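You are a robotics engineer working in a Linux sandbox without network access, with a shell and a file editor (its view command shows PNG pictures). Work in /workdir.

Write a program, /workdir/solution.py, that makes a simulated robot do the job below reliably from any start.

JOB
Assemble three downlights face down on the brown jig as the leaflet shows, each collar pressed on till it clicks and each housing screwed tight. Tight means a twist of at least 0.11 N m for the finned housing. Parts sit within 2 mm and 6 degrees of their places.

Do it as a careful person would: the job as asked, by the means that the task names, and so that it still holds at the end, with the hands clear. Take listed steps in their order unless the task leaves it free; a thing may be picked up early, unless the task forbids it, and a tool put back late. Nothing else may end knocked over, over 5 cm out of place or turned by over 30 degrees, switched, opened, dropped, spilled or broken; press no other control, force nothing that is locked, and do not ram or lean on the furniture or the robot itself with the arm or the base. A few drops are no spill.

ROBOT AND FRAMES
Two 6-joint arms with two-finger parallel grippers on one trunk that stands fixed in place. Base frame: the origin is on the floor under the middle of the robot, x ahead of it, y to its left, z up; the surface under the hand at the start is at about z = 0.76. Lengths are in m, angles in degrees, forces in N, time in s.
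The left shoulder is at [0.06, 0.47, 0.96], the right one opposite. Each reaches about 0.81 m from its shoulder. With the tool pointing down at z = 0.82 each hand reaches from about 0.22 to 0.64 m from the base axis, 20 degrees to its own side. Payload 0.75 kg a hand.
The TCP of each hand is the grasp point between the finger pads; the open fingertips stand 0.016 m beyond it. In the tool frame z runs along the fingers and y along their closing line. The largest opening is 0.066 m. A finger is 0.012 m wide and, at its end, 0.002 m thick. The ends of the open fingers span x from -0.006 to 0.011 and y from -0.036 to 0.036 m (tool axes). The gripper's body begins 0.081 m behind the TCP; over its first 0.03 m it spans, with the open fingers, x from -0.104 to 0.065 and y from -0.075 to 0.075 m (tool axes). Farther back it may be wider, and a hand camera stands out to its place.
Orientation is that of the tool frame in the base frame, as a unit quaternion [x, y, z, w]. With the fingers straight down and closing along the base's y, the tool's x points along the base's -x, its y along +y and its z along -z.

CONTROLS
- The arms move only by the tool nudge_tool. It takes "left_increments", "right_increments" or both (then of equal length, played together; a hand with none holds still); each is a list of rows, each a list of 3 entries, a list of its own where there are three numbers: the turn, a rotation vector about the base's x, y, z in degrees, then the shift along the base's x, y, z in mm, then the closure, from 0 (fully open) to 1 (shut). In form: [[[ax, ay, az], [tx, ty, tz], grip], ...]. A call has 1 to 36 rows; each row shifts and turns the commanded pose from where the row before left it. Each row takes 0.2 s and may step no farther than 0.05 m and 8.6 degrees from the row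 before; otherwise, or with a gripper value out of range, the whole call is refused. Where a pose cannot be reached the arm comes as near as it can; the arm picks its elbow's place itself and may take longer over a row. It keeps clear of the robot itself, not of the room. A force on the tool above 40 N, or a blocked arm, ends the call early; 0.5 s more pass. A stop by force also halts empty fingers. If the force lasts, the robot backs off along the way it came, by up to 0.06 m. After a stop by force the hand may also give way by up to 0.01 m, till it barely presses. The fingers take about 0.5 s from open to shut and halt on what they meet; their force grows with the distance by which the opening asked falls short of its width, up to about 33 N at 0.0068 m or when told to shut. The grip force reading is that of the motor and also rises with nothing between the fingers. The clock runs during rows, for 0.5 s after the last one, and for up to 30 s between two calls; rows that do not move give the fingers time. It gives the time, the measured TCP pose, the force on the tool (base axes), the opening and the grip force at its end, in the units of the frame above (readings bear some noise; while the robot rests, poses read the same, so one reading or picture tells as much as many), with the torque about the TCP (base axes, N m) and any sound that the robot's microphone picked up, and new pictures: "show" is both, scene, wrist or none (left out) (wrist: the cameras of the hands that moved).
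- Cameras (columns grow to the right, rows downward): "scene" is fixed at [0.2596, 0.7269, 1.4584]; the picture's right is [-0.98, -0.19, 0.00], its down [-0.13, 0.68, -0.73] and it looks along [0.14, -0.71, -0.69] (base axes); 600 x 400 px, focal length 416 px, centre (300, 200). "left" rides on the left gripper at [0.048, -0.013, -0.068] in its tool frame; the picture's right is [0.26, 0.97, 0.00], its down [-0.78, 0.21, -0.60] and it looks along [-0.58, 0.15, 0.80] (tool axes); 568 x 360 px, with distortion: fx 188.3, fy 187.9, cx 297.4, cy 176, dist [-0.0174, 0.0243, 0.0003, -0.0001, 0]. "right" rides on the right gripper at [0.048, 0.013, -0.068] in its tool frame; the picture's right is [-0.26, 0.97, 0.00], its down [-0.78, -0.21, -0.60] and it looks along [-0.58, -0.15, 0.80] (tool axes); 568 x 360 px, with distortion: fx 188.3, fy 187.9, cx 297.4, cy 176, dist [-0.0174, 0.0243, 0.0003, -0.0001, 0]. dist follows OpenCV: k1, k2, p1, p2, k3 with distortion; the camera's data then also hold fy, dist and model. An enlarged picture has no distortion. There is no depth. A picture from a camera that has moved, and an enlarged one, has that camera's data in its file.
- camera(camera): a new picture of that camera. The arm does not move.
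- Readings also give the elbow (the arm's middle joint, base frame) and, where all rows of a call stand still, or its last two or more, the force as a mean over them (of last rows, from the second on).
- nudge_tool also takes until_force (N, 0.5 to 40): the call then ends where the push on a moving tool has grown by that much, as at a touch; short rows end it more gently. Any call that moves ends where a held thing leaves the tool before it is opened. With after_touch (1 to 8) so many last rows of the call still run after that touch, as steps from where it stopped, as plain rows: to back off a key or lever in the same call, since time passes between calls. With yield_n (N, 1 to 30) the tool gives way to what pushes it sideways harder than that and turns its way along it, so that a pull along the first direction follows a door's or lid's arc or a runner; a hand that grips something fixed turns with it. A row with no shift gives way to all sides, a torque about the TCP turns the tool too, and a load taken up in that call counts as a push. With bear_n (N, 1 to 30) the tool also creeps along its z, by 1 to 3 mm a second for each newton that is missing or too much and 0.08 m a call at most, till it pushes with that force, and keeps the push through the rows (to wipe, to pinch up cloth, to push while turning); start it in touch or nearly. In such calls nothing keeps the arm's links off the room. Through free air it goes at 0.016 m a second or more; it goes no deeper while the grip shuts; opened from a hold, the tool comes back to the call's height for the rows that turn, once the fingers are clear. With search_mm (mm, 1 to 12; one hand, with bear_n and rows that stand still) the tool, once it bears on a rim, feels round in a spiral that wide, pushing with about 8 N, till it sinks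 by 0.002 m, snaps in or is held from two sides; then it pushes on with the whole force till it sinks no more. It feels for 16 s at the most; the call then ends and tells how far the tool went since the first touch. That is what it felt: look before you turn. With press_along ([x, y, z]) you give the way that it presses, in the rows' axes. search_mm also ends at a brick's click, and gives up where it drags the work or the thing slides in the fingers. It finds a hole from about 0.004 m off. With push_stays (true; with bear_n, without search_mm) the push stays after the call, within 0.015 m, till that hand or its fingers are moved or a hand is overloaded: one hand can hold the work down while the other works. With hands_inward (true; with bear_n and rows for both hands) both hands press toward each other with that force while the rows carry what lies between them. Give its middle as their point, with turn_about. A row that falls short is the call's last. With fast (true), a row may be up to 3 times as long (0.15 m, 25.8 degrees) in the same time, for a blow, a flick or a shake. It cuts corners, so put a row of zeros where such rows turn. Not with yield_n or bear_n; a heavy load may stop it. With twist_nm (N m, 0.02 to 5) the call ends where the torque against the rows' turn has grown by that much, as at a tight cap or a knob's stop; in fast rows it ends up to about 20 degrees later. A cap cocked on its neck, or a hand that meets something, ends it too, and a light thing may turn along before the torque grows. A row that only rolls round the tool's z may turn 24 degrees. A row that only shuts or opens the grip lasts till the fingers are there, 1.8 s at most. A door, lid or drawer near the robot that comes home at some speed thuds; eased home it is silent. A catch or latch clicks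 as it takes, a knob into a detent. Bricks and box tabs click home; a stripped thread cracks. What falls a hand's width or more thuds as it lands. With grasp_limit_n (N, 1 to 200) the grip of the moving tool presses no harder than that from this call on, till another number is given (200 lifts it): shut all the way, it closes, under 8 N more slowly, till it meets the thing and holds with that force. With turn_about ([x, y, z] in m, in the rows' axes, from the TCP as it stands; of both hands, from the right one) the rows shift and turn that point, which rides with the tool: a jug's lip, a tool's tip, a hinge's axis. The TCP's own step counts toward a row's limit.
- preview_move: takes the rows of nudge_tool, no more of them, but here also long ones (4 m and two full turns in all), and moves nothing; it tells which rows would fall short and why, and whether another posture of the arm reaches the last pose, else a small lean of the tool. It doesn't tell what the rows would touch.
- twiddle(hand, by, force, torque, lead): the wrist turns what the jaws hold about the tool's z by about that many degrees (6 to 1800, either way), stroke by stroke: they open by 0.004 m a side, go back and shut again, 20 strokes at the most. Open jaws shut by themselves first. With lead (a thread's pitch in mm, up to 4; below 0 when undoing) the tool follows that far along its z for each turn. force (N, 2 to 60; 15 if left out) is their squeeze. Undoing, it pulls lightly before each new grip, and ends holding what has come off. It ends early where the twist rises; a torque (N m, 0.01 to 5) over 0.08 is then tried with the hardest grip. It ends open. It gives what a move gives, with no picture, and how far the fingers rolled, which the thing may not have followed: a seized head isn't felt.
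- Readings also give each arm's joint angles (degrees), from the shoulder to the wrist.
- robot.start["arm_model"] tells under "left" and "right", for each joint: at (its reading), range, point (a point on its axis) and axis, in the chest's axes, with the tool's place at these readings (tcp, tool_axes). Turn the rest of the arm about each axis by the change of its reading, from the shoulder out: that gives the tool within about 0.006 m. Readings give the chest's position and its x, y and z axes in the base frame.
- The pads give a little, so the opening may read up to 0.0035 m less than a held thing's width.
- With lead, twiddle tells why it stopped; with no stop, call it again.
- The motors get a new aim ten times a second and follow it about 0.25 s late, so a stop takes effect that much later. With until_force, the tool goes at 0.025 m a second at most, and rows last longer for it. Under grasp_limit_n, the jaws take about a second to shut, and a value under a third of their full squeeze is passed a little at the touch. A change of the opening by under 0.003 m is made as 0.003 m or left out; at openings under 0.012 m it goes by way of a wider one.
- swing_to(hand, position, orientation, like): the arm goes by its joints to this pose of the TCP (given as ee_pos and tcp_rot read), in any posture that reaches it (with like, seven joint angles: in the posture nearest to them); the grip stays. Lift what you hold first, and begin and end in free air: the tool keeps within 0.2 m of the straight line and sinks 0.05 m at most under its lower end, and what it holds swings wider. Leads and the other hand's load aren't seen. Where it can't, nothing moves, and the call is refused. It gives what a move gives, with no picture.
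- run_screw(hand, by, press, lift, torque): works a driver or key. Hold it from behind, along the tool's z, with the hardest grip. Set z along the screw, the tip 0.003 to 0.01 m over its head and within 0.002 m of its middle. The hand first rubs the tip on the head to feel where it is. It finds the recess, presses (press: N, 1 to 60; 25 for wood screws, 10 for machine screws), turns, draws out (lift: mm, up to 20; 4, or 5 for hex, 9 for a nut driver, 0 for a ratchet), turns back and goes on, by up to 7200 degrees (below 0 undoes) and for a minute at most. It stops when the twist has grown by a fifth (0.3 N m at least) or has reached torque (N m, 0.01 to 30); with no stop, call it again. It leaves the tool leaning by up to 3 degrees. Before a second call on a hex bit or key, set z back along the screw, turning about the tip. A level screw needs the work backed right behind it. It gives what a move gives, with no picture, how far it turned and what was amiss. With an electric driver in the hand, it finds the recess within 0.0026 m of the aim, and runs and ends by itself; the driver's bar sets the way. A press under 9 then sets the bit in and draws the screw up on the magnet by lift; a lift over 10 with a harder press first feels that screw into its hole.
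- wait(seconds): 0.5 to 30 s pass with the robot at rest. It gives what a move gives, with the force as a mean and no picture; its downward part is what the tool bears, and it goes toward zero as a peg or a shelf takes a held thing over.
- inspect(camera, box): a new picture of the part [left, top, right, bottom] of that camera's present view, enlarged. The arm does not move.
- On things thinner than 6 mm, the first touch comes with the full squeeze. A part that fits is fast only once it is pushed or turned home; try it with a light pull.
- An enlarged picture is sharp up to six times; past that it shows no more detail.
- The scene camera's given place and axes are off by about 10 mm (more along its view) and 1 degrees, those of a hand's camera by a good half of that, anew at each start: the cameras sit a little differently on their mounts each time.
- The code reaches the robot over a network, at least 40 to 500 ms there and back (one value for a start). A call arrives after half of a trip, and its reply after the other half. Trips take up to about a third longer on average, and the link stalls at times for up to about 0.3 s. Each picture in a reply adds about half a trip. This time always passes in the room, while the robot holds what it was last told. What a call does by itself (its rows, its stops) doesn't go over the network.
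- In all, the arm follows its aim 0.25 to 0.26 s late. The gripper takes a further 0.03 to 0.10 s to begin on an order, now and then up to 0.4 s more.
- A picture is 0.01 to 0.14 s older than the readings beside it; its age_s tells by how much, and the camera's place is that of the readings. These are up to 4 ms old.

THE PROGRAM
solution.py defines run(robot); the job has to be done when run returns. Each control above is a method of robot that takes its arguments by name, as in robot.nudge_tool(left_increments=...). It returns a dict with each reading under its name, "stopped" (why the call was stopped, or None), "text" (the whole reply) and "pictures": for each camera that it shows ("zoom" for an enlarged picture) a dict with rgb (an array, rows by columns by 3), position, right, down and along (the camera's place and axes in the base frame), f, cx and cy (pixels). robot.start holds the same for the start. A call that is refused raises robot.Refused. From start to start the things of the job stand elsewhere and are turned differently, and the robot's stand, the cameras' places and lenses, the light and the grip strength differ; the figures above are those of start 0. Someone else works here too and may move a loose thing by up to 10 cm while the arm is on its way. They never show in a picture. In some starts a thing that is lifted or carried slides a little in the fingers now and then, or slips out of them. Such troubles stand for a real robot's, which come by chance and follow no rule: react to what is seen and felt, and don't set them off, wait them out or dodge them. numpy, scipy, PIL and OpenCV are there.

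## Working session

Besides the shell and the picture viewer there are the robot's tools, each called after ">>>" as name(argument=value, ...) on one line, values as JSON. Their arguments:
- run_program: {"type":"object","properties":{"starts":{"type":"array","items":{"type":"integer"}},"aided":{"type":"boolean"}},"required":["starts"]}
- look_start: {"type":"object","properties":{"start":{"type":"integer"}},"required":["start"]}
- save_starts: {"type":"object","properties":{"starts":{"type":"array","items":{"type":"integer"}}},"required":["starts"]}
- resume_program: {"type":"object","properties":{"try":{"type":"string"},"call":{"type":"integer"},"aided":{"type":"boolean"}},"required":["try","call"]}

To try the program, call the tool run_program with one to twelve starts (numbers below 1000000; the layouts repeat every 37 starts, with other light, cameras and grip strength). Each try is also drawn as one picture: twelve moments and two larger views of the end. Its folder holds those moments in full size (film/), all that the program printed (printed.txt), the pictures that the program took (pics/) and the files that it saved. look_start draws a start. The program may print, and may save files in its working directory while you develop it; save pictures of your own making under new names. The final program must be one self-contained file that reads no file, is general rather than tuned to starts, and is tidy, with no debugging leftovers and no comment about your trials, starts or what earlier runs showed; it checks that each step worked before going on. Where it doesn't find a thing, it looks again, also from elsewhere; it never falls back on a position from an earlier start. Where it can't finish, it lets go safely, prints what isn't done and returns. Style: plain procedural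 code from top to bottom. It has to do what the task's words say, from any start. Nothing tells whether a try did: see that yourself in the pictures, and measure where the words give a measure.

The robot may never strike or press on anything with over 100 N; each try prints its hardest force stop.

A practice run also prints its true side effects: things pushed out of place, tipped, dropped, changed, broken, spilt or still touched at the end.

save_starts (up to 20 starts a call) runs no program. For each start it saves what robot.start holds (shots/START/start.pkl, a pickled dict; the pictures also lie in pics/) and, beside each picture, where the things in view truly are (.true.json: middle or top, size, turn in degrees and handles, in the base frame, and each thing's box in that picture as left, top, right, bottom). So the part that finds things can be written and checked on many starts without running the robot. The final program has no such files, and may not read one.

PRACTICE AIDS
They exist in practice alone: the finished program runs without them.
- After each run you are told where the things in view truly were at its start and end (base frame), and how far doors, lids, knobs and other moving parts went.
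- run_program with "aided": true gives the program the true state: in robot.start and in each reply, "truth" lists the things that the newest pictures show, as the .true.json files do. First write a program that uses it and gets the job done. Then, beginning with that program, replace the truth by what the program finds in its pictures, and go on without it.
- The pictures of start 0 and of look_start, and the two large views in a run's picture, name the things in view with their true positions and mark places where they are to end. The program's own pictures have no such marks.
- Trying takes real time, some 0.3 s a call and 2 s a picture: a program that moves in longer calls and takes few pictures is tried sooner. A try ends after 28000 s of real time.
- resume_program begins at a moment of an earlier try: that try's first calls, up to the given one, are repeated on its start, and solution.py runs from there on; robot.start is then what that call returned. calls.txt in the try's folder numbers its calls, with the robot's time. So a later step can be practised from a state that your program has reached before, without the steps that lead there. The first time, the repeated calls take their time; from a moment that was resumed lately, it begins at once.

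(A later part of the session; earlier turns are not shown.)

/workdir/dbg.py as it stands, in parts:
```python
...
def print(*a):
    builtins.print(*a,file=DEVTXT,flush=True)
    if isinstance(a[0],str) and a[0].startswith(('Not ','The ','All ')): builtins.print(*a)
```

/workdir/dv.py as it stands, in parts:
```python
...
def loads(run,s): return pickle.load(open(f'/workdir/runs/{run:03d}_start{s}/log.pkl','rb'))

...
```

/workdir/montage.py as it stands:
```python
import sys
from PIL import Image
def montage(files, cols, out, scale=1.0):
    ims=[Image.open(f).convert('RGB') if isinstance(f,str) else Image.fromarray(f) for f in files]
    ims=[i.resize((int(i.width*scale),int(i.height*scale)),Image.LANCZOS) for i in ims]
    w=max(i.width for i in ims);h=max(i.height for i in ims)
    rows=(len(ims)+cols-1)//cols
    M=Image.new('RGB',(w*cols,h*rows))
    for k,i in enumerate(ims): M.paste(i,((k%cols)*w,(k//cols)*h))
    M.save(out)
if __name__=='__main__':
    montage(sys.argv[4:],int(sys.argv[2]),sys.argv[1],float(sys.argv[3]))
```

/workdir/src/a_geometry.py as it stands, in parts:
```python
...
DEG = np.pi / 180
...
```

View /workdir/v/a.png

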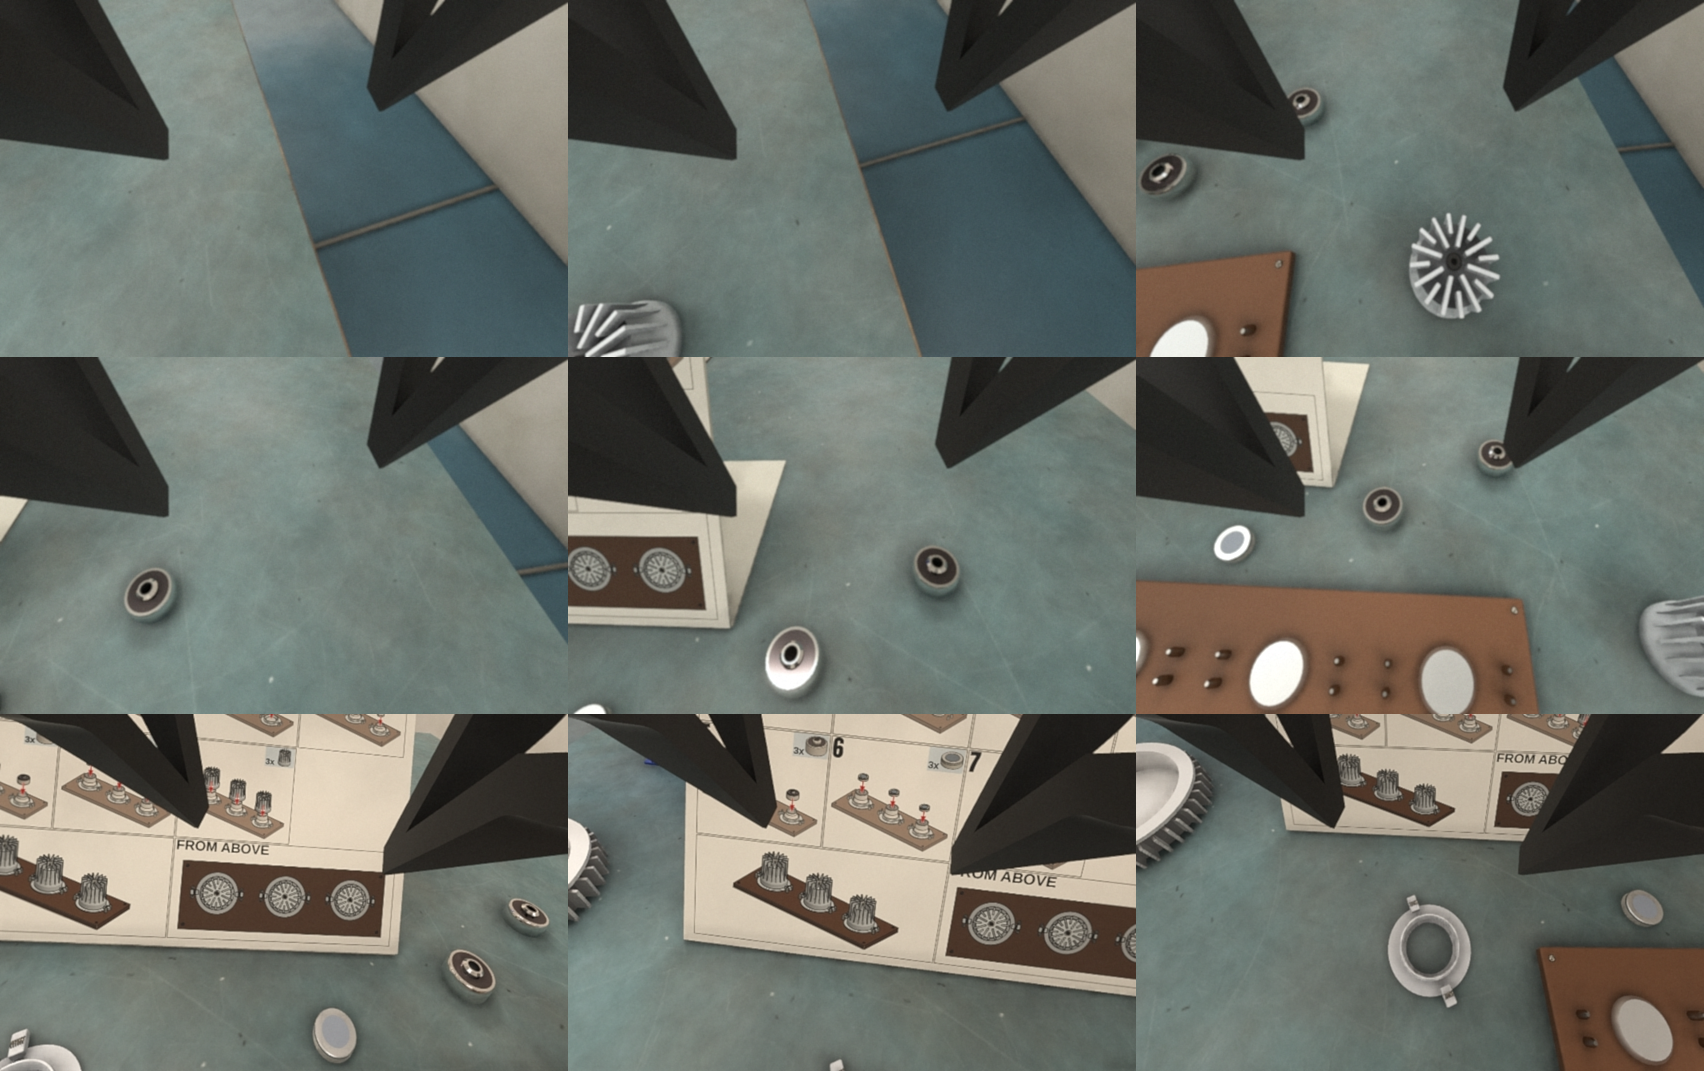

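View /workdir/v/b.png

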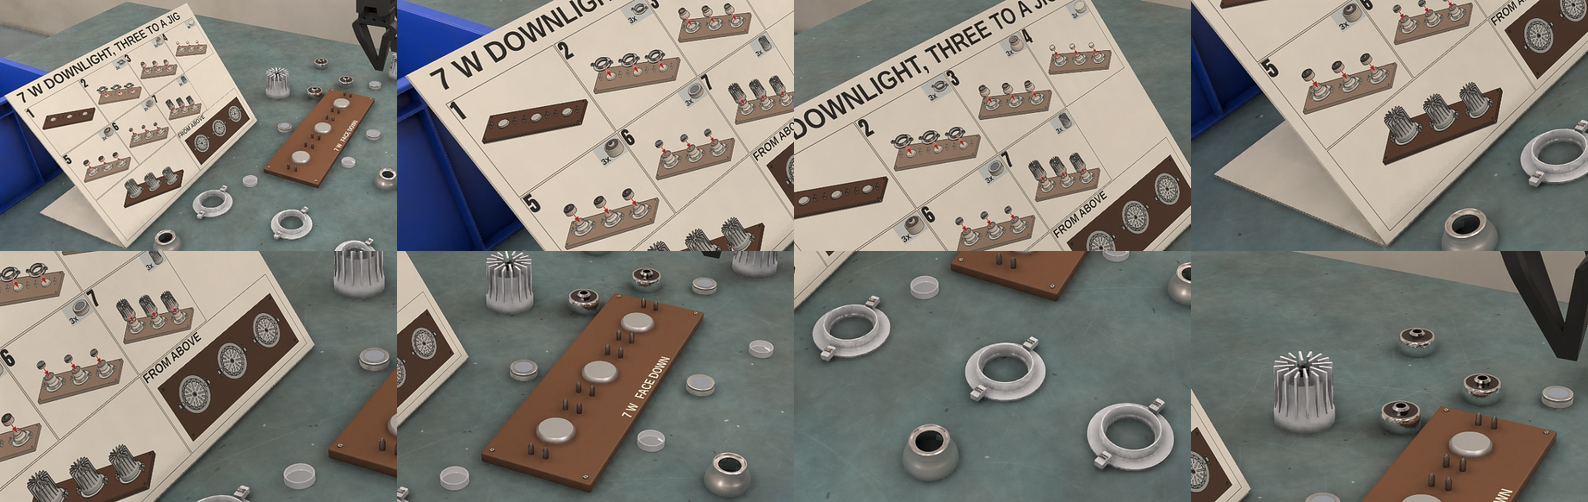

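```bash
cd /workdir; cat > f1.py <<'E'
from dv import *
rows=[]
for s in (0,5,6,17):
    L=loads(35,s)
    d=np.array([(e[2]-e[3])/DEG for e in L if e[0]=='look'])
    print(s,'look-arm q: sd',d.std(0),'max',np.abs(d).max(0))
    for name in ('left','right'):
        F=[e for e in L if e[0]=='follow' and e[1]==name and not e[5]]
        # free moves only: not contact moves
        out=[]
        for e in F:
            Q=e[2]; 
            out.append((e[4]-Q[-1],e[3],Q[-1]-Q[0],Q[-1]-Q[max(0,len(Q)-4)],e[6],e[7],e[8]))
        for j in range(6):
            err=np.array([o[0][j] for o in out if abs(o[1][j])>0.99 and o[5] not in('insert','set_down','press_home','screw_tight')])/DEG
            way=np.array([o[1][j] for o in out if abs(o[1][j])>0.99 and o[5] not in('insert','set_down','press_home','screw_tight')])
            a,b=err[way>0],err[way<0]
            print(f'   {name} j{j} n={len(err)} up {np.median(a):+.2f} ({a.std():.2f}) down {np.median(b):+.2f} ({b.std():.2f})  -> extra play {-(np.median(a)-np.median(b))/2:+.2f} bias {(np.median(a)+np.median(b))/2:+.2f}')
E
python3 f1.py; grep -h " held " runs/035_start0/dev.txt | head -20
```

```text
0 look-arm q: sd [0.035 0.066 0.143 0.114 0.079 0.059] max [0.112 0.367 0.713 0.254 0.349 0.184]
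   left j0 n=83 up -0.06 (0.15) down +0.01 (0.13)  -> extra play +0.04 bias -0.02
   left j1 n=108 up -0.01 (0.25) down -0.06 (0.24)  -> extra play -0.03 bias -0.03
   left j2 n=107 up +0.11 (0.30) down +0.17 (0.42)  -> extra play +0.03 bias +0.14
   left j3 n=74 up +0.09 (0.13) down -0.02 (0.14)  -> extra play -0.06 bias +0.03
   left j4 n=110 up -0.02 (0.32) down +0.03 (0.26)  -> extra play +0.02 bias +0.01
   left j5 n=91 up -0.00 (0.21) down +0.00 (0.21)  -> extra play +0.00 bias -0.00
   right j0 n=121 up +0.01 (0.11) down +0.02 (0.14)  -> extra play +0.00 bias +0.01
   right j1 n=171 up +0.02 (0.25) down +0.05 (0.26)  -> extra play +0.01 bias +0.04
   right j2 n=169 up +0.05 (0.31) down -0.01 (0.48)  -> extra play -0.03 bias +0.02
   right j3 n=102 up +0.08 (0.14) down -0.06 (0.13)  -> extra play -0.07 bias +0.01
   right j4 n=174 up +0.07 (0.33) down -0.00 (0.29)  -> extra play -0.04 bias +0.03
   right j5 n=145 up -0.12 (0.20) down +0.02 (0.23)  -> extra play +0.07 bias -0.05
5 look-arm q: sd [0.062 0.071 0.121 0.078 0.082 0.089] max [0.149 0.238 0.429 0.3   0.327 0.313]
   left j0 n=82 up +0.02 (0.11) down -0.02 (0.09)  -> extra play -0.02 bias -0.00
   left j1 n=113 up -0.06 (0.22) down +0.06 (0.20)  -> extra play +0.06 bias +0.00
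   left j2 n=115 up -0.06 (0.20) down +0.21 (0.47)  -> extra play +0.14 bias +0.08
   left j3 n=76 up +0.08 (0.15) down -0.04 (0.17)  -> extra play -0.06 bias +0.02
   left j4 n=116 up -0.01 (0.31) down +0.05 (0.29)  -> extra play +0.03 bias +0.02
   left j5 n=103 up +0.08 (0.20) down +0.01 (0.18)  -> extra play -0.04 bias +0.05
   right j0 n=115 up +0.00 (0.12) down -0.02 (0.11)  -> extra play -0.01 bias -0.01
   right j1 n=168 up -0.05 (0.20) down +0.00 (0.19)  -> extra play +0.02 bias -0.02
   right j2 n=166 up +0.03 (0.26) down +0.25 (0.37)  -> extra play +0.11 bias +0.14
   right j3 n=116 up +0.09 (0.19) down -0.13 (0.18)  -> extra play -0.11 bias -0.02
   right j4 n=171 up -0.05 (0.26) down +0.01 (0.25)  -> extra play +0.03 bias -0.02
   right j5 n=133 up -0.01 (0.25) down -0.00 (0.20)  -> extra play +0.00 bias -0.01
6 look-arm q: sd [0.023 0.118 0.223 0.038 0.152 0.062] max [0.1   0.402 0.803 0.145 0.466 0.272]
   left j0 n=76 up +0.01 (0.12) down +0.03 (0.06)  -> extra play +0.01 bias +0.02
   left j1 n=111 up -0.05 (0.22) down +0.02 (0.23)  -> extra play +0.03 bias -0.02
   left j2 n=110 up +0.02 (0.25) down +0.09 (0.44)  -> extra play +0.03 bias +0.05
   left j3 n=93 up +0.07 (0.14) down +0.00 (0.18)  -> extra play -0.03 bias +0.03
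   left j4 n=115 up -0.04 (0.32) down -0.01 (0.25)  -> extra play +0.01 bias -0.03
   left j5 n=94 up -0.01 (0.19) down +0.02 (0.16)  -> extra play +0.02 bias +0.01
   right j0 n=112 up -0.03 (0.09) down +0.01 (0.13)  -> extra play +0.02 bias -0.01
   right j1 n=171 up -0.04 (0.18) down -0.02 (0.21)  -> extra play +0.01 bias -0.03
   right j2 n=169 up +0.08 (0.24) down +0.14 (0.32)  -> extra play +0.03 bias +0.11
   right j3 n=121 up +0.09 (0.16) down -0.03 (0.17)  -> extra play -0.06 bias +0.03
   right j4 n=172 up -0.02 (0.26) down +0.06 (0.23)  -> extra play +0.04 bias +0.02
   right j5 n=147 up -0.06 (0.26) down -0.07 (0.23)  -> extra play -0.01 bias -0.06
17 look-arm q: sd [0.044 0.049 0.088 0.041 0.068 0.069] max [0.274 0.187 0.386 0.159 0.239 0.343]
   left j0 n=83 up +0.02 (0.15) down +0.00 (0.10)  -> extra play -0.01 bias +0.01
   left j1 n=115 up -0.01 (0.19) down +0.04 (0.27)  -> extra play +0.02 bias +0.02
   left j2 n=115 up +0.12 (0.25) down +0.15 (0.40)  -> extra play +0.02 bias +0.13
   left j3 n=71 up +0.07 (0.17) down -0.05 (0.14)  -> extra play -0.06 bias +0.01
   left j4 n=119 up -0.02 (0.28) down -0.02 (0.19)  -> extra play +0.00 bias -0.02
   left j5 n=95 up +0.01 (0.22) down +0.05 (0.21)  -> extra play +0.02 bias +0.03
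   right j0 n=101 up +0.02 (0.09) down -0.02 (0.13)  -> extra play -0.02 bias -0.00
   right j1 n=142 up -0.01 (0.18) down +0.09 (0.17)  -> extra play +0.05 bias +0.04
   right j2 n=140 up -0.00 (0.27) down +0.14 (0.34)  -> extra play +0.07 bias +0.07
   right j3 n=99 up +0.06 (0.15) down -0.14 (0.16)  -> extra play -0.10 bias -0.04
   right j4 n=145 up +0.01 (0.25) down -0.00 (0.27)  -> extra play -0.00 bias +0.00
   right j5 n=119 up -0.04 (0.24) down -0.05 (0.22)  -> extra play -0.00 bias -0.04
     held  ring 0.6 [ 0.24  0.06 -0.14 -0.24  0.12  0.12]
     held LOOSE ring 0.6 [ 0.24  0.06 -0.16 -0.25  0.1   0.1 ]
     held  ring 0.65 [-0.43  0.21 -1.38  0.34  0.05  0.02]
     held  ring 0.74 [ 0.37 -0.22 -0.1   0.12 -0.19 -0.15]
     held  ring 0.74 [ 0.35 -0.65  0.16 -0.21  0.05  0.13]
     held  ring 0.6 [ 0.09 -0.29  0.07  0.35 -0.08  0.2 ]
     held  ring 0.61 [-0.02 -0.25 -0.47 -0.09  0.09 -0.06]
     held  ring 0.65 [ 0.01 -0.39 -0.01 -0.09 -0.02  0.27]
     held  ring 0.7 [ 0.21 -0.27 -0.32 -0.01  0.04 -0.15]
     held  ring 0.6 [ 0.42  0.01  0.2   0.04 -0.32 -0.08]
     held  ring 0.6 [ 0.26 -0.25  0.07 -0.07 -0.14  0.1 ]
     held LOOSE ring 0.59 [ 0.26 -0.24  0.07 -0.08 -0.16  0.06]
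     held  ring 0.69 [-0.    0.   -0.43 -0.45  0.19 -0.79]
     held  bowl 0.88 [ 0.09 -0.25  0.88 -0.14  0.1  -0.  ]
     held  bowl 0.9 [ 0.32 -0.28  0.1   0.17  0.09 -0.  ]
     held  bowl 0.9 [ 0.54 -0.72  0.26 -0.69 -1.08  0.01]
     held  bowl 0.88 [ 0.56 -0.04  0.22  0.01 -0.02  0.  ]
     held  bowl 0.81 [ 0.12 -0.32  0.19  0.22  0.41 -0.  ]
     held  bowl 0.87 [ 0.33 -0.01  0.92  0.13 -0.28 -0.  ]
     held  bowl 0.81 [ 0.25 -0.05  0.82 -0.01 -0.25  0.  ]
```

>>> run_program(starts=[1,2,4,8,9,11], aided=true)

```text
start 1: the program did not end by itself; ended at 1039 s after 565 calls; force stops 0; side effects: none; picture: runs/036_start1/film.png
truly, at the start (base frame, m): trim ring middle [0.396, 0.292, 0.766], turned 11.0 degrees; small bowl middle [0.243, 0.426, 0.773], turned 171.0 degrees; spot lens middle [0.333, 0.379, 0.765], turned 161.0 degrees; led module middle [0.384, -0.048, 0.765], turned 56.0 degrees; trim ring middle [0.463, 0.541, 0.766], turned 159.0 degrees; small bowl middle [0.417, 0.404, 0.773], turned 134.0 degrees; spot lens middle [0.373, -0.105, 0.765], turned -42.0 degrees; led module middle [0.253, 0.008, 0.765], turned 134.0 degrees; trim ring middle [0.555, 0.239, 0.766], turned 80.0 degrees; small bowl middle [0.575, 0.381, 0.773], turned -144.0 degrees; led module middle [0.449, -0.236, 0.765], turned 102.0 degrees; small collar middle [0.502, -0.333, 0.771], turned -3.0 degrees; finned housing middle [0.268, -0.299, 0.791], turned -177.0 degrees; small collar middle [0.35, -0.171, 0.771], turned 174.0 degrees; finned housing middle [0.417, -0.359, 0.791], turned -86.0 degrees; small collar middle [0.362, -0.252, 0.771], turned -175.0 degrees
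truly, at the end (base frame, m): trim ring middle [0.47, -0.09, 0.778], turned -91.0 degrees; small bowl middle [0.47, -0.09, 0.788], turned 102.0 degrees; led module middle [0.47, 0.025, 0.817], turned 26.0 degrees; trim ring middle [0.47, 0.14, 0.778], turned 90.0 degrees; small bowl middle [0.47, 0.024, 0.788], turned 94.0 degrees; spot lens middle [0.47, -0.091, 0.804], turned -53.0 degrees; trim ring middle [0.47, 0.025, 0.778], turned 89.0 degrees; small bowl middle [0.47, 0.14, 0.788], turned -173.0 degrees; led module middle [0.471, -0.09, 0.817], turned 113.0 degrees; small collar middle [0.47, -0.09, 0.805], turned 17.0 degrees; finned housing middle [0.47, 0.025, 0.806], turned 51.0 degrees; small collar middle [0.47, 0.024, 0.805], turned -155.0 degrees; finned housing middle [0.47, 0.14, 0.81], turned -6.0 degrees; finned housing middle [0.587, -0.169, 0.791], turned -18.0 degrees; downlight leaflet middle [0.728, 0.143, 0.893], turned -91.0 degrees

start 2: the program ran to its end; ended at 1413 s after 697 calls; force stops 0; side effects: none; picture: runs/036_start2/film.png
truly, at the start (base frame, m): trim ring middle [0.297, 0.233, 0.766], turned -108.0 degrees; small bowl middle [0.378, 0.369, 0.773], turned -54.0 degrees; led module middle [0.353, -0.142, 0.765], turned 145.0 degrees; trim ring middle [0.418, 0.269, 0.766], turned -97.0 degrees; small bowl middle [0.352, 0.452, 0.773], turned -126.0 degrees; led module middle [0.291, -0.459, 0.765], turned -120.0 degrees; trim ring middle [0.528, 0.239, 0.766], turned 177.0 degrees; small bowl middle [0.49, 0.441, 0.773], turned -81.0 degrees; spot lens middle [0.336, -0.07, 0.765], turned 12.0 degrees; led module middle [0.311, 0.037, 0.765], turned -94.0 degrees; small collar middle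 [0.598, -0.306, 0.771], turned 112.0 degrees; finned housing middle [0.378, -0.314, 0.791], turned -1.0 degrees; small collar middle [0.353, -0.241, 0.771], turned 40.0 degrees; finned housing middle [0.51, -0.368, 0.791], turned -74.0 degrees; small collar middle [0.484, -0.271, 0.771], turned -20.0 degrees; finned housing middle [0.604, -0.223, 0.791], turned -166.0 degrees
truly, at the end (base frame, m): trim ring middle [0.47, 0.09, 0.778], turned -89.0 degrees; small bowl middle [0.47, -0.025, 0.788], turned -123.0 degrees; led module middle [0.471, -0.14, 0.817], turned 131.0 degrees; trim ring middle [0.47, -0.139, 0.778], turned -90.0 degrees; small bowl middle [0.47, 0.09, 0.788], turned -166.0 degrees; trim ring middle [0.47, -0.025, 0.778], turned 91.0 degrees; small bowl middle [0.47, -0.14, 0.788], turned 174.0 degrees; spot lens middle [0.47, -0.14, 0.804], turned -14.0 degrees; led module middle [0.47, 0.09, 0.817], turned -73.0 degrees; small collar middle [0.47, -0.025, 0.805], turned 123.0 degrees; finned housing middle [0.47, 0.09, 0.806], turned -130.0 degrees; small collar middle [0.47, 0.09, 0.805], turned 59.0 degrees; finned housing middle [0.47, -0.025, 0.806], turned 147.0 degrees; small collar middle [0.47, -0.14, 0.805], turned -14.0 degrees; finned housing middle [0.47, -0.139, 0.806], turned 32.0 degrees; wide downlight housing middle [0.659, 0.572, 0.777], turned -90.0 degrees
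All three downlights are assembled.

start 4: the program ran to its end; ended at 1189 s after 641 calls; force stops 0; side effects: none; picture: runs/036_start4/film.png
truly, at the start (base frame, m): trim ring middle [0.334, 0.187, 0.766], turned -79.0 degrees; small bowl middle [0.274, 0.279, 0.773], turned -99.0 degrees; led module middle [0.582, -0.058, 0.765], turned -96.0 degrees; trim ring middle [0.354, -0.053, 0.766], turned 70.0 degrees; small bowl middle [0.45, 0.215, 0.773], turned 48.0 degrees; led module middle [0.322, -0.402, 0.765], turned 86.0 degrees; trim ring middle [0.515, 0.119, 0.766], turned -92.0 degrees; small bowl middle [0.619, 0.331, 0.773], turned 116.0 degrees; spot lens middle [0.51, -0.365, 0.765], turned -138.0 degrees; led module middle [0.257, -0.073, 0.765], turned 112.0 degrees; small collar middle [0.259, -0.298, 0.771], turned 151.0 degrees; finned housing middle [0.349, -0.244, 0.791], turned 128.0 degrees; small collar middle [0.489, -0.442, 0.771], turned 167.0 degrees; finned housing middle [0.606, -0.442, 0.791], turned 43.0 degrees; small collar middle [0.629, -0.225, 0.771], turned -132.0 degrees; finned housing middle [0.29, -0.513, 0.791], turned -105.0 degrees
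truly, at the end (base frame, m): trim ring middle [0.47, -0.239, 0.778], turned -89.0 degrees; small bowl middle [0.47, -0.125, 0.788], turned -140.0 degrees; trim ring middle [0.47, -0.125, 0.778], turned 91.0 degrees; small bowl middle [0.47, -0.24, 0.788], turned -14.0 degrees; trim ring middle [0.47, -0.01, 0.778], turned -89.0 degrees; small bowl middle [0.47, -0.01, 0.788], turned 76.0 degrees; spot lens middle [0.47, -0.125, 0.804], turned -110.0 degrees; led module middle [0.47, -0.125, 0.817], turned 91.0 degrees; finned housing middle [0.47, -0.239, 0.806], turned -61.0 degrees; small collar middle [0.47, -0.125, 0.805], turned -154.0 degrees; finned housing middle [0.47, -0.01, 0.806], turned -86.0 degrees; finned housing middle [0.47, -0.125, 0.806], turned 126.0 degrees; wide downlight housing middle [0.659, 0.472, 0.777], turned -90.0 degrees
All three downlights are assembled.

start 8: the program ran to its end; ended at 1414 s after 656 calls; force stops 0; side effects: none; picture: runs/036_start8/film.png
truly, at the start (base frame, m): trim ring middle [0.303, 0.252, 0.766], turned 151.0 degrees; small bowl middle [0.58, 0.166, 0.773], turned -121.0 degrees; spot lens middle [0.35, -0.158, 0.765], turned -90.0 degrees; led module middle [0.244, -0.317, 0.765], turned -109.0 degrees; trim ring middle [0.418, -0.009, 0.766], turned 21.0 degrees; small bowl middle [0.263, 0.139, 0.773], turned -94.0 degrees; led module middle [0.37, -0.274, 0.765], turned 12.0 degrees; trim ring middle [0.456, 0.305, 0.766], turned -156.0 degrees; small bowl middle [0.575, -0.041, 0.773], turned 16.0 degrees; spot lens middle [0.253, -0.087, 0.765], turned -138.0 degrees; led module middle [0.276, -0.658, 0.765], turned 138.0 degrees; small collar middle [0.305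, -0.246, 0.771], turned -27.0 degrees; finned housing middle [0.388, -0.637, 0.791], turned -55.0 degrees; small collar middle [0.452, -0.45, 0.771], turned -65.0 degrees; finned housing middle [0.342, -0.457, 0.791], turned 131.0 degrees; small collar middle [0.599, -0.282, 0.771], turned -104.0 degrees
truly, at the end (base frame, m): trim ring middle [0.47, -0.11, 0.778], turned 90.0 degrees; small bowl middle [0.47, -0.11, 0.788], turned 164.0 degrees; spot lens middle [0.47, -0.226, 0.804], turned -113.0 degrees; trim ring middle [0.47, -0.339, 0.778], turned -90.0 degrees; small bowl middle [0.47, -0.225, 0.788], turned -147.0 degrees; led module middle [0.471, -0.225, 0.817], turned 10.0 degrees; trim ring middle [0.47, -0.225, 0.778], turned 91.0 degrees; spot lens middle [0.469, -0.11, 0.804], turned -164.0 degrees; small collar middle [0.47, -0.11, 0.805], turned -32.0 degrees; finned housing middle [0.47, -0.225, 0.806], turned -173.0 degrees; finned housing middle [0.47, -0.11, 0.806], turned -9.0 degrees; finned housing middle [0.47, -0.339, 0.806], turned 2.0 degrees; wide downlight housing middle [0.659, 0.372, 0.777], turned -90.0 degrees; tape roll middle [0.65, 0.733, 0.786], turned -90.0 degrees
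All three downlights are assembled.

start 9: the program did not end by itself; ended at 650 s after 380 calls; force stops 0; side effects: dl ring1 is still touched; picture: runs/036_start9/film.png
truly, at the start (base frame, m): trim ring middle [0.283, 0.273, 0.766], turned 57.0 degrees; small bowl middle [0.313, 0.113, 0.773], turned -114.0 degrees; spot lens middle [0.297, 0.029, 0.765], turned 144.0 degrees; led module middle [0.544, -0.345, 0.765], turned 71.0 degrees; trim ring middle [0.4, 0.229, 0.766], turned -109.0 degrees; small bowl middle [0.506, 0.426, 0.773], turned 87.0 degrees; led module middle [0.254, -0.213, 0.765], turned 174.0 degrees; trim ring middle [0.513, 0.256, 0.766], turned -84.0 degrees; small bowl middle [0.358, 0.455, 0.773], turned 18.0 degrees; spot lens middle [0.319, -0.278, 0.765], turned -2.0 degrees; led module middle [0.337, -0.038, 0.765], turned 55.0 degrees; small collar middle [0.405, -0.251, 0.771], turned -84.0 degrees; finned housing middle [0.338, -0.152, 0.791], turned 51.0 degrees; small collar middle [0.567, -0.145, 0.771], turned -9.0 degrees; finned housing middle [0.593, -0.228, 0.791], turned -35.0 degrees; small collar middle [0.504, -0.263, 0.771], turned -15.0 degrees
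truly, at the end (base frame, m): trim ring middle [0.47, -0.024, 0.788], turned 79.0 degrees; small bowl middle [0.313, 0.113, 0.773], turned -114.0 degrees; trim ring middle [0.47, 0.09, 0.778], turned -90.0 degrees; small bowl middle [0.506, 0.426, 0.773], turned 87.0 degrees; spot lens middle [0.569, -0.011, 0.765], turned 58.0 degrees; led module middle [0.254, -0.213, 0.765], turned 174.0 degrees; trim ring middle [0.47, -0.14, 0.778], turned -69.0 degrees; small bowl middle [0.358, 0.455, 0.773], turned 18.0 degrees; led module middle [0.337, -0.038, 0.765], turned 55.0 degrees; small collar middle [0.405, -0.251, 0.771], turned -84.0 degrees; finned housing middle [0.338, -0.152, 0.791], turned 51.0 degrees; small collar middle [0.567, -0.145, 0.771], turned -9.0 degrees; finned housing middle [0.593, -0.228, 0.791], turned -35.0 degrees; small collar middle [0.504, -0.263, 0.771], turned -15.0 degrees; finned housing middle [0.396, -0.334, 0.791], turned -111.0 degrees; downlight leaflet middle [0.709, 0.05, 0.893], turned -88.0 degrees

start 11: the program ran to its end; ended at 1692 s after 722 calls; force stops 0; side effects: none; picture: runs/036_start11/film.png
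truly, at the start (base frame, m): trim ring middle [0.298, 0.406, 0.766], turned 113.0 degrees; small bowl middle [0.243, 0.208, 0.773], turned -6.0 degrees; spot lens middle [0.3, 0.069, 0.765], turned 176.0 degrees; led module middle [0.3, -0.16, 0.765], turned 94.0 degrees; trim ring middle [0.408, 0.343, 0.766], turned 2.0 degrees; small bowl middle [0.428, 0.421, 0.773], turned 11.0 degrees; spot lens middle [0.287, 0.131, 0.765], turned 24.0 degrees; led module middle [0.308, 0.29, 0.765], turned 127.0 degrees; trim ring middle [0.52, 0.317, 0.766], turned -13.0 degrees; small bowl middle [0.53, 0.456, 0.773], turned 153.0 degrees; led module middle [0.389, -0.334, 0.765], turned -102.0 degrees; small collar middle [0.256, -0.371, 0.771], turned 133.0 degrees; finned housing middle [0.29, -0.286, 0.791], turned 130.0 degrees; small collar middle [0.632, -0.029, 0.771], turned -20.0 degrees; finned housing middle [0.392, -0.25, 0.791], turned 139.0 degrees; small collar middle [0.572, -0.156, 0.771], turned 82.0 degrees
truly, at the end (base frame, m): trim ring middle [0.469, -0.04, 0.778], turned 90.0 degrees; small bowl middle [0.47, -0.04, 0.788], turned -20.0 degrees; trim ring middle [0.47, 0.191, 0.778], turned -89.0 degrees; small bowl middle [0.47, 0.19, 0.788], turned -19.0 degrees; spot lens middle [0.47, 0.075, 0.804], turned 35.0 degrees; led module middle [0.47, 0.19, 0.817], turned 128.0 degrees; trim ring middle [0.47, 0.074, 0.778], turned -89.0 degrees; small bowl middle [0.47, 0.075, 0.788], turned 105.0 degrees; finned housing middle [0.47, 0.191, 0.806], turned 0.0 degrees; finned housing middle [0.47, 0.074, 0.806], turned 10.0 degrees; small collar middle [0.47, -0.04, 0.805], turned 100.0 degrees; finned housing middle [0.469, -0.04, 0.806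], turned 142.0 degrees; wide downlight housing middle [0.659, 0.672, 0.777], turned -90.0 degrees
All three downlights are assembled.
```

```bash
cd /workdir; python3 st.py 36; for s in 1 9; do echo == $s; cat runs/036_start$s/printed.txt | tail -20; tail -5 runs/036_start$s/calls.txt | cut -c1-300; tail -25 runs/036_start$s/dev.txt | cut -c1-260; done
```

```text
036_start1 found 18  rin:l0d rin:l8d rin:l0> rin:r8d bow:l0d bow:l8d bow:l0> bow:r8d len:l0d len:r8d len:l21d col:r8dp col:r8> col:l0dp col:r0> col:l8dp led:l0d led:r8mmd led:l15d hou:r0> hou:l15dT908 hou:r0> hou:l0d cpu=172
036_start11 found 18  rin:l0d rin:l0d rin:l0> rin:r8d bow:l0d bow:l0d bow:l0> bow:r8d len:l0d len:l0d len:l8>mm len:r8d col:r8dp col:r0> col:l0mdp col:r43>mmm col:l0dp led:l0d led:r8d led:r0> led:l0Ld hou:r0> hou:l0dT906 hou:r0> hou:l0dT907 hou:r27dT912 cpu=173
036_start2 found 19  rin:l0L rin:l0d rin:l0> rin:r0d rin:l0> rin:r8d bow:l0d bow:l0> bow:r0d bow:l0> bow:r8d len:r0dL len:l0d len:r27md col:r0dp col:r8dp col:r0> col:l0dp led:r0d led:l0d led:r15d hou:r8dT907 hou:r0> hou:l0mdT906 hou:r8dT905 cpu=174
036_start4 found 18  rin:r0d rin:l0> rin:r0d rin:l15d bow:l0> bow:r0d bow:l0> bow:r0d bow:l21d len:r0d len:r0dL len:l21d col:r0dp col:r0dp col:r15dp led:r0d led:r0d led:r27d hou:r0mdT905 hou:r15dT909 hou:r0dT907 cpu=164
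036_start8 found 18  rin:r8d rin:l0> rin:r0d rin:l0> rin:r0d bow:l0> bow:r0md bow:l8> bow:r0d bow:r27md len:r0d len:r0d len:r0d col:r0dp col:r0dp col:r8dp led:r0d led:r0d led:r0d hou:r0dT907 hou:r0dT904 hou:r0dT903 cpu=155
036_start9 found 18  rin:l0ddddd rin:l0ddddd rin:r0Lddddd rin:r0LLd rin:l0d rin:l21LdLdddd rin:r8ddddd rin:r8ddddd rin:r8dd cpu=78
== 1
561 1033.2 s nudge_tool
562 1033.3 s inspect
563 1037.2 s nudge_tool
564 1038.7 s nudge_tool
565 1038.8 s inspect
     after  housing 0.97 [-0.83  0.02  0.2   0.1  -0.34 -1.07]
   after [-0.17 -0.07 -3.82] off -3.6 rin(470,25,12-25,t0,y89) bow(470,24,15-41,t0) col(470,24,34-57,t0) hou(470,25,15-77,t0,y51) mod(470,25,52-61,t0)
   tight 2 908
housing [ 0.41 -0.36  0.76] right 4.0 [20. 70.  0.] [ 0.25 -0.    0.76] t=972.4 call=530 cpu=171
     fetch  housing 0.96 [-1.17 -0.47  2.13 -0.09 -0.3   3.72]
     fetch  housing 0.98 [-0.11 -0.05  0.09 -0.01 -0.05 -0.01]
   width 0.0526 [ 0.23  0.17 -0.48  0.07  0.16  0.09]
     held  housing 0.96 [ 0.13  0.16 -0.31  0.29  0.02  0.04]
   set down [-1.05 -1.12 -0.73]
housing [ 0.25 -0.01  0.76] left 0.0 [-70. -40.   0.] None t=1000.5 call=544 cpu=172
     fetch  housing 0.96 [ 2.73 -0.11 -1.54 -0.02 -0.45  0.1 ]
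     fetch  housing 0.97 [ 0.31 -0.16  0.02  0.03 -0.07  0.07]
   width 0.0532 [ 0.43 -0.34  0.43  0.24 -0.13  0.23]
     held  housing 0.9 [-0.41 -0.29  0.6  -0.65  0.52  0.01]
     base  ring 0.9 [ 0.52 -0.6   0.19 -0.    0.    0.09]
     held  housing 0.96 [-0.52  0.58  0.06  0.01  0.03 -0.02]
     base  ring 0.94 [ 0.48 -0.48 -0.01 -0.01 -0.01  0.29]
   aim [-0.45  0.65 14.01]
     held  housing 0.97 [-0.07  0.36  0.19 -0.14 -0.12  0.04]
     base  ring 0.94 [ 0.64 -0.12  0.03  0.01 -0.02  0.3 ]
   down [ 0.03 -0.45 -0.42] off -0.3 rin(471,140,12-25,t0,y89) bow(471,140,15-41,t0) len(471,140,38-49,t0) col(471,140,34-57,t0) hou(471,140,19-81,t0,y-6) mod(470,140,52-62,t0)
     base  ring 0.94 [ 0.62  0.2  -0.11 -0.01 -0.02  0.26]
     after  housing 0.96 [-0.15  0.01 -0.04 -0.09 -0.32  0.  ]
   after [-0.15  0.01 -0.04] off 0.1 rin(470,140,12-25,t0,y90) bow(470,140,15-41,t0) len(470,140,38-49,t0) col(470,140,34-57,t0) hou(470,140,19-81,t0,y-6) mod(470,140,52-61,t0)
   strokes left 0.0 20.0 119.99999999999999
== 9
376 643.0 s inspect
377 644.9 s nudge_tool
378 645.0 s inspect
379 649.1 s nudge_tool
380 649.8 s inspect
     base  jig 0.65 [-0.17  0.52 -0.12 -0.03  0.02 -0.05]
   down [-1.36  0.62  9.7 ] off 10.0 rin(469,-24,22-35,t0,y78)
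     held  ring 0.72 [-0.23 -0.16 -0.16 -0.12 -0.07 -0.21]
   set down [0.76 2.45 1.2 ]
ring [ 0.25 -0.08  0.76] right 3.9 [100.  50.   8.] None t=617.1 call=359 cpu=78
     fetch  ring 0.84 [ 0.23 -0.19  0.99 -0.01 -0.11  0.28]
     fetch  ring 0.76 [-0.25  0.16 -0.06  0.05 -0.01  0.32]
   width 0.0485 [-0.85 -0.05 -0.63 -0.01  0.29  0.21]
     held  ring 0.62 [-0.19 -0.08  0.39  0.57  0.42  0.5 ]
     base  jig 0.84 [-0.09  0.14  0.22  0.06  0.04  0.07]
     held  ring 0.63 [ 0.13  0.14  0.16 -0.19 -0.16 -0.03]
     base  jig 0.74 [-0.07  0.46 -0.14  0.02 -0.01  0.07]
   aim [-1.19 -1.64 16.03]
     held  ring 0.68 [-0.22 -0.21  0.45 -1.04  0.61  0.37]
     base  jig 0.74 [-0.02  0.43  0.11  0.01  0.08 -0.05]
   down [2.84 3.   9.44] off 9.5 rin(473,-22,22-35,t0,y78)
     held  ring 0.65 [-0.19  0.13  0.35  0.05  0.06 -0.19]
     base  jig 0.77 [-0.04  0.22  0.24  0.05  0.   -0.  ]
   aim [ 4.01  3.85 16.9 ]
     held  ring 0.67 [-0.22 -0.02  0.06 -0.88  0.47 -0.41]
     base  jig 0.68 [-0.09  0.5  -0.21 -0.02  0.03 -0.02]
   down [1.15 1.13 9.86] off 10.0 rin(471,-24,22-35,t1,y78)
     held  ring 0.65 [ 0.13  0.21  0.31 -0.   -0.08  0.15]
     base  jig 0.74 [ 0.14  0.24  0.26  0.07 -0.01  0.09]
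   aim [ 2.71  2.85 16.89]
```

```bash
cd /workdir; free -m; cat /sys/fs/cgroup/memory.max /sys/fs/cgroup/memory.events /sys/fs/cgroup/memory.peak 2>/dev/null; ls -la --time-style=full-iso runs/036_start*/dev.txt runs/036_start*/log.pkl runs/036_start*/solution.py; df -h /workdir | tail -1; head -90 runs/036_start9/dev.txt | cut -c1-200 | grep -v "base  jig"
```

```text
               total        used        free      shared  buff/cache   available
Mem:            3984         324        3715          13         137        3660
Swap:              0           0           0
-rw-r--r-- 1 agent agent     22583 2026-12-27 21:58:56.574833847 +0000 runs/036_start1/dev.txt
-rw-r--r-- 1 agent agent     74944 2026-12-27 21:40:16.601905126 +0000 runs/036_start1/solution.py
-rw-r--r-- 1 agent agent     29206 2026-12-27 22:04:03.950846812 +0000 runs/036_start11/dev.txt
-rw-r--r-- 1 agent agent 134791876 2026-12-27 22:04:02.054846732 +0000 runs/036_start11/log.pkl
-rw-r--r-- 1 agent agent     74944 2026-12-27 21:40:16.516454615 +0000 runs/036_start11/solution.py
-rw-r--r-- 1 agent agent     28753 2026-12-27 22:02:28.714842795 +0000 runs/036_start2/dev.txt
-rw-r--r-- 1 agent agent 130717760 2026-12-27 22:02:27.034842724 +0000 runs/036_start2/log.pkl
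-rw-r--r-- 1 agent agent     74944 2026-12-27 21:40:16.422628338 +0000 runs/036_start2/solution.py
-rw-r--r-- 1 agent agent     27572 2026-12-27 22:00:58.210838977 +0000 runs/036_start4/dev.txt
-rw-r--r-- 1 agent agent 122535763 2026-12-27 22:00:56.966838925 +0000 runs/036_start4/log.pkl
-rw-r--r-- 1 agent agent     74944 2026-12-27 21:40:40.344189748 +0000 runs/036_start4/solution.py
-rw-r--r-- 1 agent agent     27886 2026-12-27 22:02:23.474842574 +0000 runs/036_start8/dev.txt
-rw-r--r-- 1 agent agent 124985227 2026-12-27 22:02:22.070842514 +0000 runs/036_start8/log.pkl
-rw-r--r-- 1 agent agent     74944 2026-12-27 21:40:17.676736445 +0000 runs/036_start8/solution.py
-rw-r--r-- 1 agent agent     16585 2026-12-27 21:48:56.742808547 +0000 runs/036_start9/dev.txt
-rw-r--r-- 1 agent agent     74944 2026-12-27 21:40:39.494666470 +0000 runs/036_start9/solution.py
/dev/vda        252G  6.2G   75G   8% /
left 20 [0.6 0.7 0.6 0.8 0.7 0.5 1.1 0.9 0.4 0.8] [-0.83  0.48 -0.13  2.89 -0.16 -2.22] [-12.13  -7.38   1.27] [-2.99 -7.35 -4.92 -0.91  0.6   0.14]
right 20 [0.8 0.7 1.  0.6 0.8 0.8 0.9 1.1 0.6 0.5] [ 1.26  0.44  0.   -4.69  0.97  1.51] [-8.54 -1.01  0.85] [-3.64 -1.45  3.24  0.21  0.    0.34]
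leaflet 0.69 [0.14 0.07 0.  ]
found ring 0.76 [0.39 0.22 0.76]
found ring 0.76 [0.27 0.27 0.76]
found ring 0.73 [0.5  0.25 0.76]
found housing 0.78 [ 0.38 -0.34  0.76]
found housing 0.67 [ 0.33 -0.16  0.76]
found housing 0.62 [ 0.58 -0.23  0.76]
found bowl 0.92 [0.3  0.11 0.76]
found bowl 0.91 [0.35 0.45 0.76]
found bowl 0.9 [0.49 0.42 0.76]
found collar 0.86 [ 0.39 -0.26  0.76]
found collar 0.86 [ 0.49 -0.27  0.76]
found collar 0.79 [ 0.56 -0.15  0.76]
found led 0.97 [ 0.24 -0.22  0.76]
found led 0.95 [ 0.33 -0.04  0.76]
found led 0.9 [ 0.53 -0.35  0.76]
found lens 0.92 [ 0.56 -0.02  0.76]
found lens 0.89 [0.29 0.02 0.76]
found lens 0.88 [ 0.31 -0.28  0.76]
ring [0.5  0.25 0.76] left 2.6 [-40. -50.   0.] None t=135.1 call=93 cpu=51
     fetch  ring 0.83 [-0.55  0.1  -1.2   0.12  0.33  0.55]
     fetch  ring 0.78 [-0.31 -0.28  0.1  -0.01  0.03  0.03]
   width 0.049 [-0.66  0.04 -0.61 -0.01  0.08  0.21]
     held  ring 0.68 [ 0.08  0.32 -0.2  -0.08 -0.06  0.34]
     held  ring 0.69 [-0.01 -0.09  0.16  0.05 -0.1   0.52]
   aim [-0.4   0.7  16.63]
     held  ring 0.77 [ 0.41 -0.27  0.24 -2.67 -3.19 -1.51]
   down [ 2.06 -1.86  7.21] off 10.2 rin(472,89,14-37,t5,y-86)
     held  ring 0.7 [-0.32  0.26  0.18 -0.07 -0.15 -0.86]
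   aim [ 2.67 -1.23 15.67]
     held  ring 0.71 [-0.36 -0.04  0.19  0.58  0.38 -0.27]
   down [ 1.19 -0.41  9.87] off 10.0 rin(471,89,22-35,t1,y-83)
     held  ring 0.67 [ 0.01  0.02  0.32  0.15 -0.01  0.13]
   aim [ 2.02 -1.13 17.07]
     held  ring 0.72 [-0.13  0.19  0.26  0.58  0.34  0.01]
   down [-0.76 -0.75  9.69] off 9.7 rin(469,89,22-35,t0,y-82)
     held  ring 0.67 [-0.13  0.03  0.13  0.03 -0.14  0.1 ]
   aim [-0.91 -0.74 15.21]
     held  ring 0.72 [-0.17 -0.2   0.13  0.46  0.47  0.2 ]
   down [0.72 0.92 9.9 ] off 9.9 rin(471,91,22-35,t0,y-82)
     held  ring 0.68 [-0.16 -0.2   0.53  0.21  0.14  0.27]
   aim [ 1.41  0.81 15.97]
     held  ring 0.72 [-0.07 -0.01  0.3   0.67  0.41  0.69]
   down [ 0.16 -0.14  9.78] off 9.9 rin(470,90,22-35,t0,y-82)
     held  ring 0.75 [-0.2  -0.24 -0.46  1.26  0.63  0.26]
   set down [-0.06 -0.12  0.8 ]
ring [0.25 0.16 0.76] left 2.6 [-60. -50.   0.] None t=223.9 call=130 cpu=55
     fetch  ring 0.82 [-0.28 -0.41  0.82  0.03  0.14 -0.75]
     fetch  ring 0.78 [-0.11  0.11  0.24  0.04  0.07 -1.69]
   width 0.0483 [-0.05  0.05 -0.69 -0.04  0.15  0.04]
     held  ring 0.69 [-0.26  0.1  -0.   -0.21  0.11 -0.19]
     held  ring 0.71 [-0.17  0.06 -0.14  0.09 -0.02  0.05]
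   aim [-0.6   0.35 18.13]
     held  ring 0.72 [-0.17 -0.2   0.14  0.77  0.73  0.57]
   down [ 2.67 -2.59  9.83] off 9.9 rin(473,87,22-35,t0,y-78)
     held  ring 0.69 [-0.14 -0.04  0.34  0.15  0.02  0.28]
   aim [ 3.18 -3.19 16.12]
     held  ring 0.71 [-0.    0.08  0.44  0.57  0.42 -0.49]
   down [-0.24 -0.21  9.69] off 9.7 rin(470,90,22-35,t0,y-79)
     held  ring 0.66 [-0.33 -0.09  0.48  0.07 -0.03 -0.01]
   aim [ 0.31 -0.51 17.71]
     held  ring 0.71 [-0.44  0.17  0.06  0.75  0.63  0.07]
   down [ 1.07 -0.95 10.01] off 10.1 rin(471,89,22-35,t0,y-78)
     held  ring 0.69 [-0.1   0.09  0.28  0.09  0.02  0.06]
   aim [ 1.64 -1.9  17.05]
     held  ring 0.73 [-0.38  0.26  0.1   0.98  0.81  0.11]
   down [ 1.84 -1.68 10.08] off 10.2 rin(472,88,22-35,t1,y-79)
     held  ring 0.69 [-0.06 -0.21  0.27  0.12  0.05  0.1 ]
```

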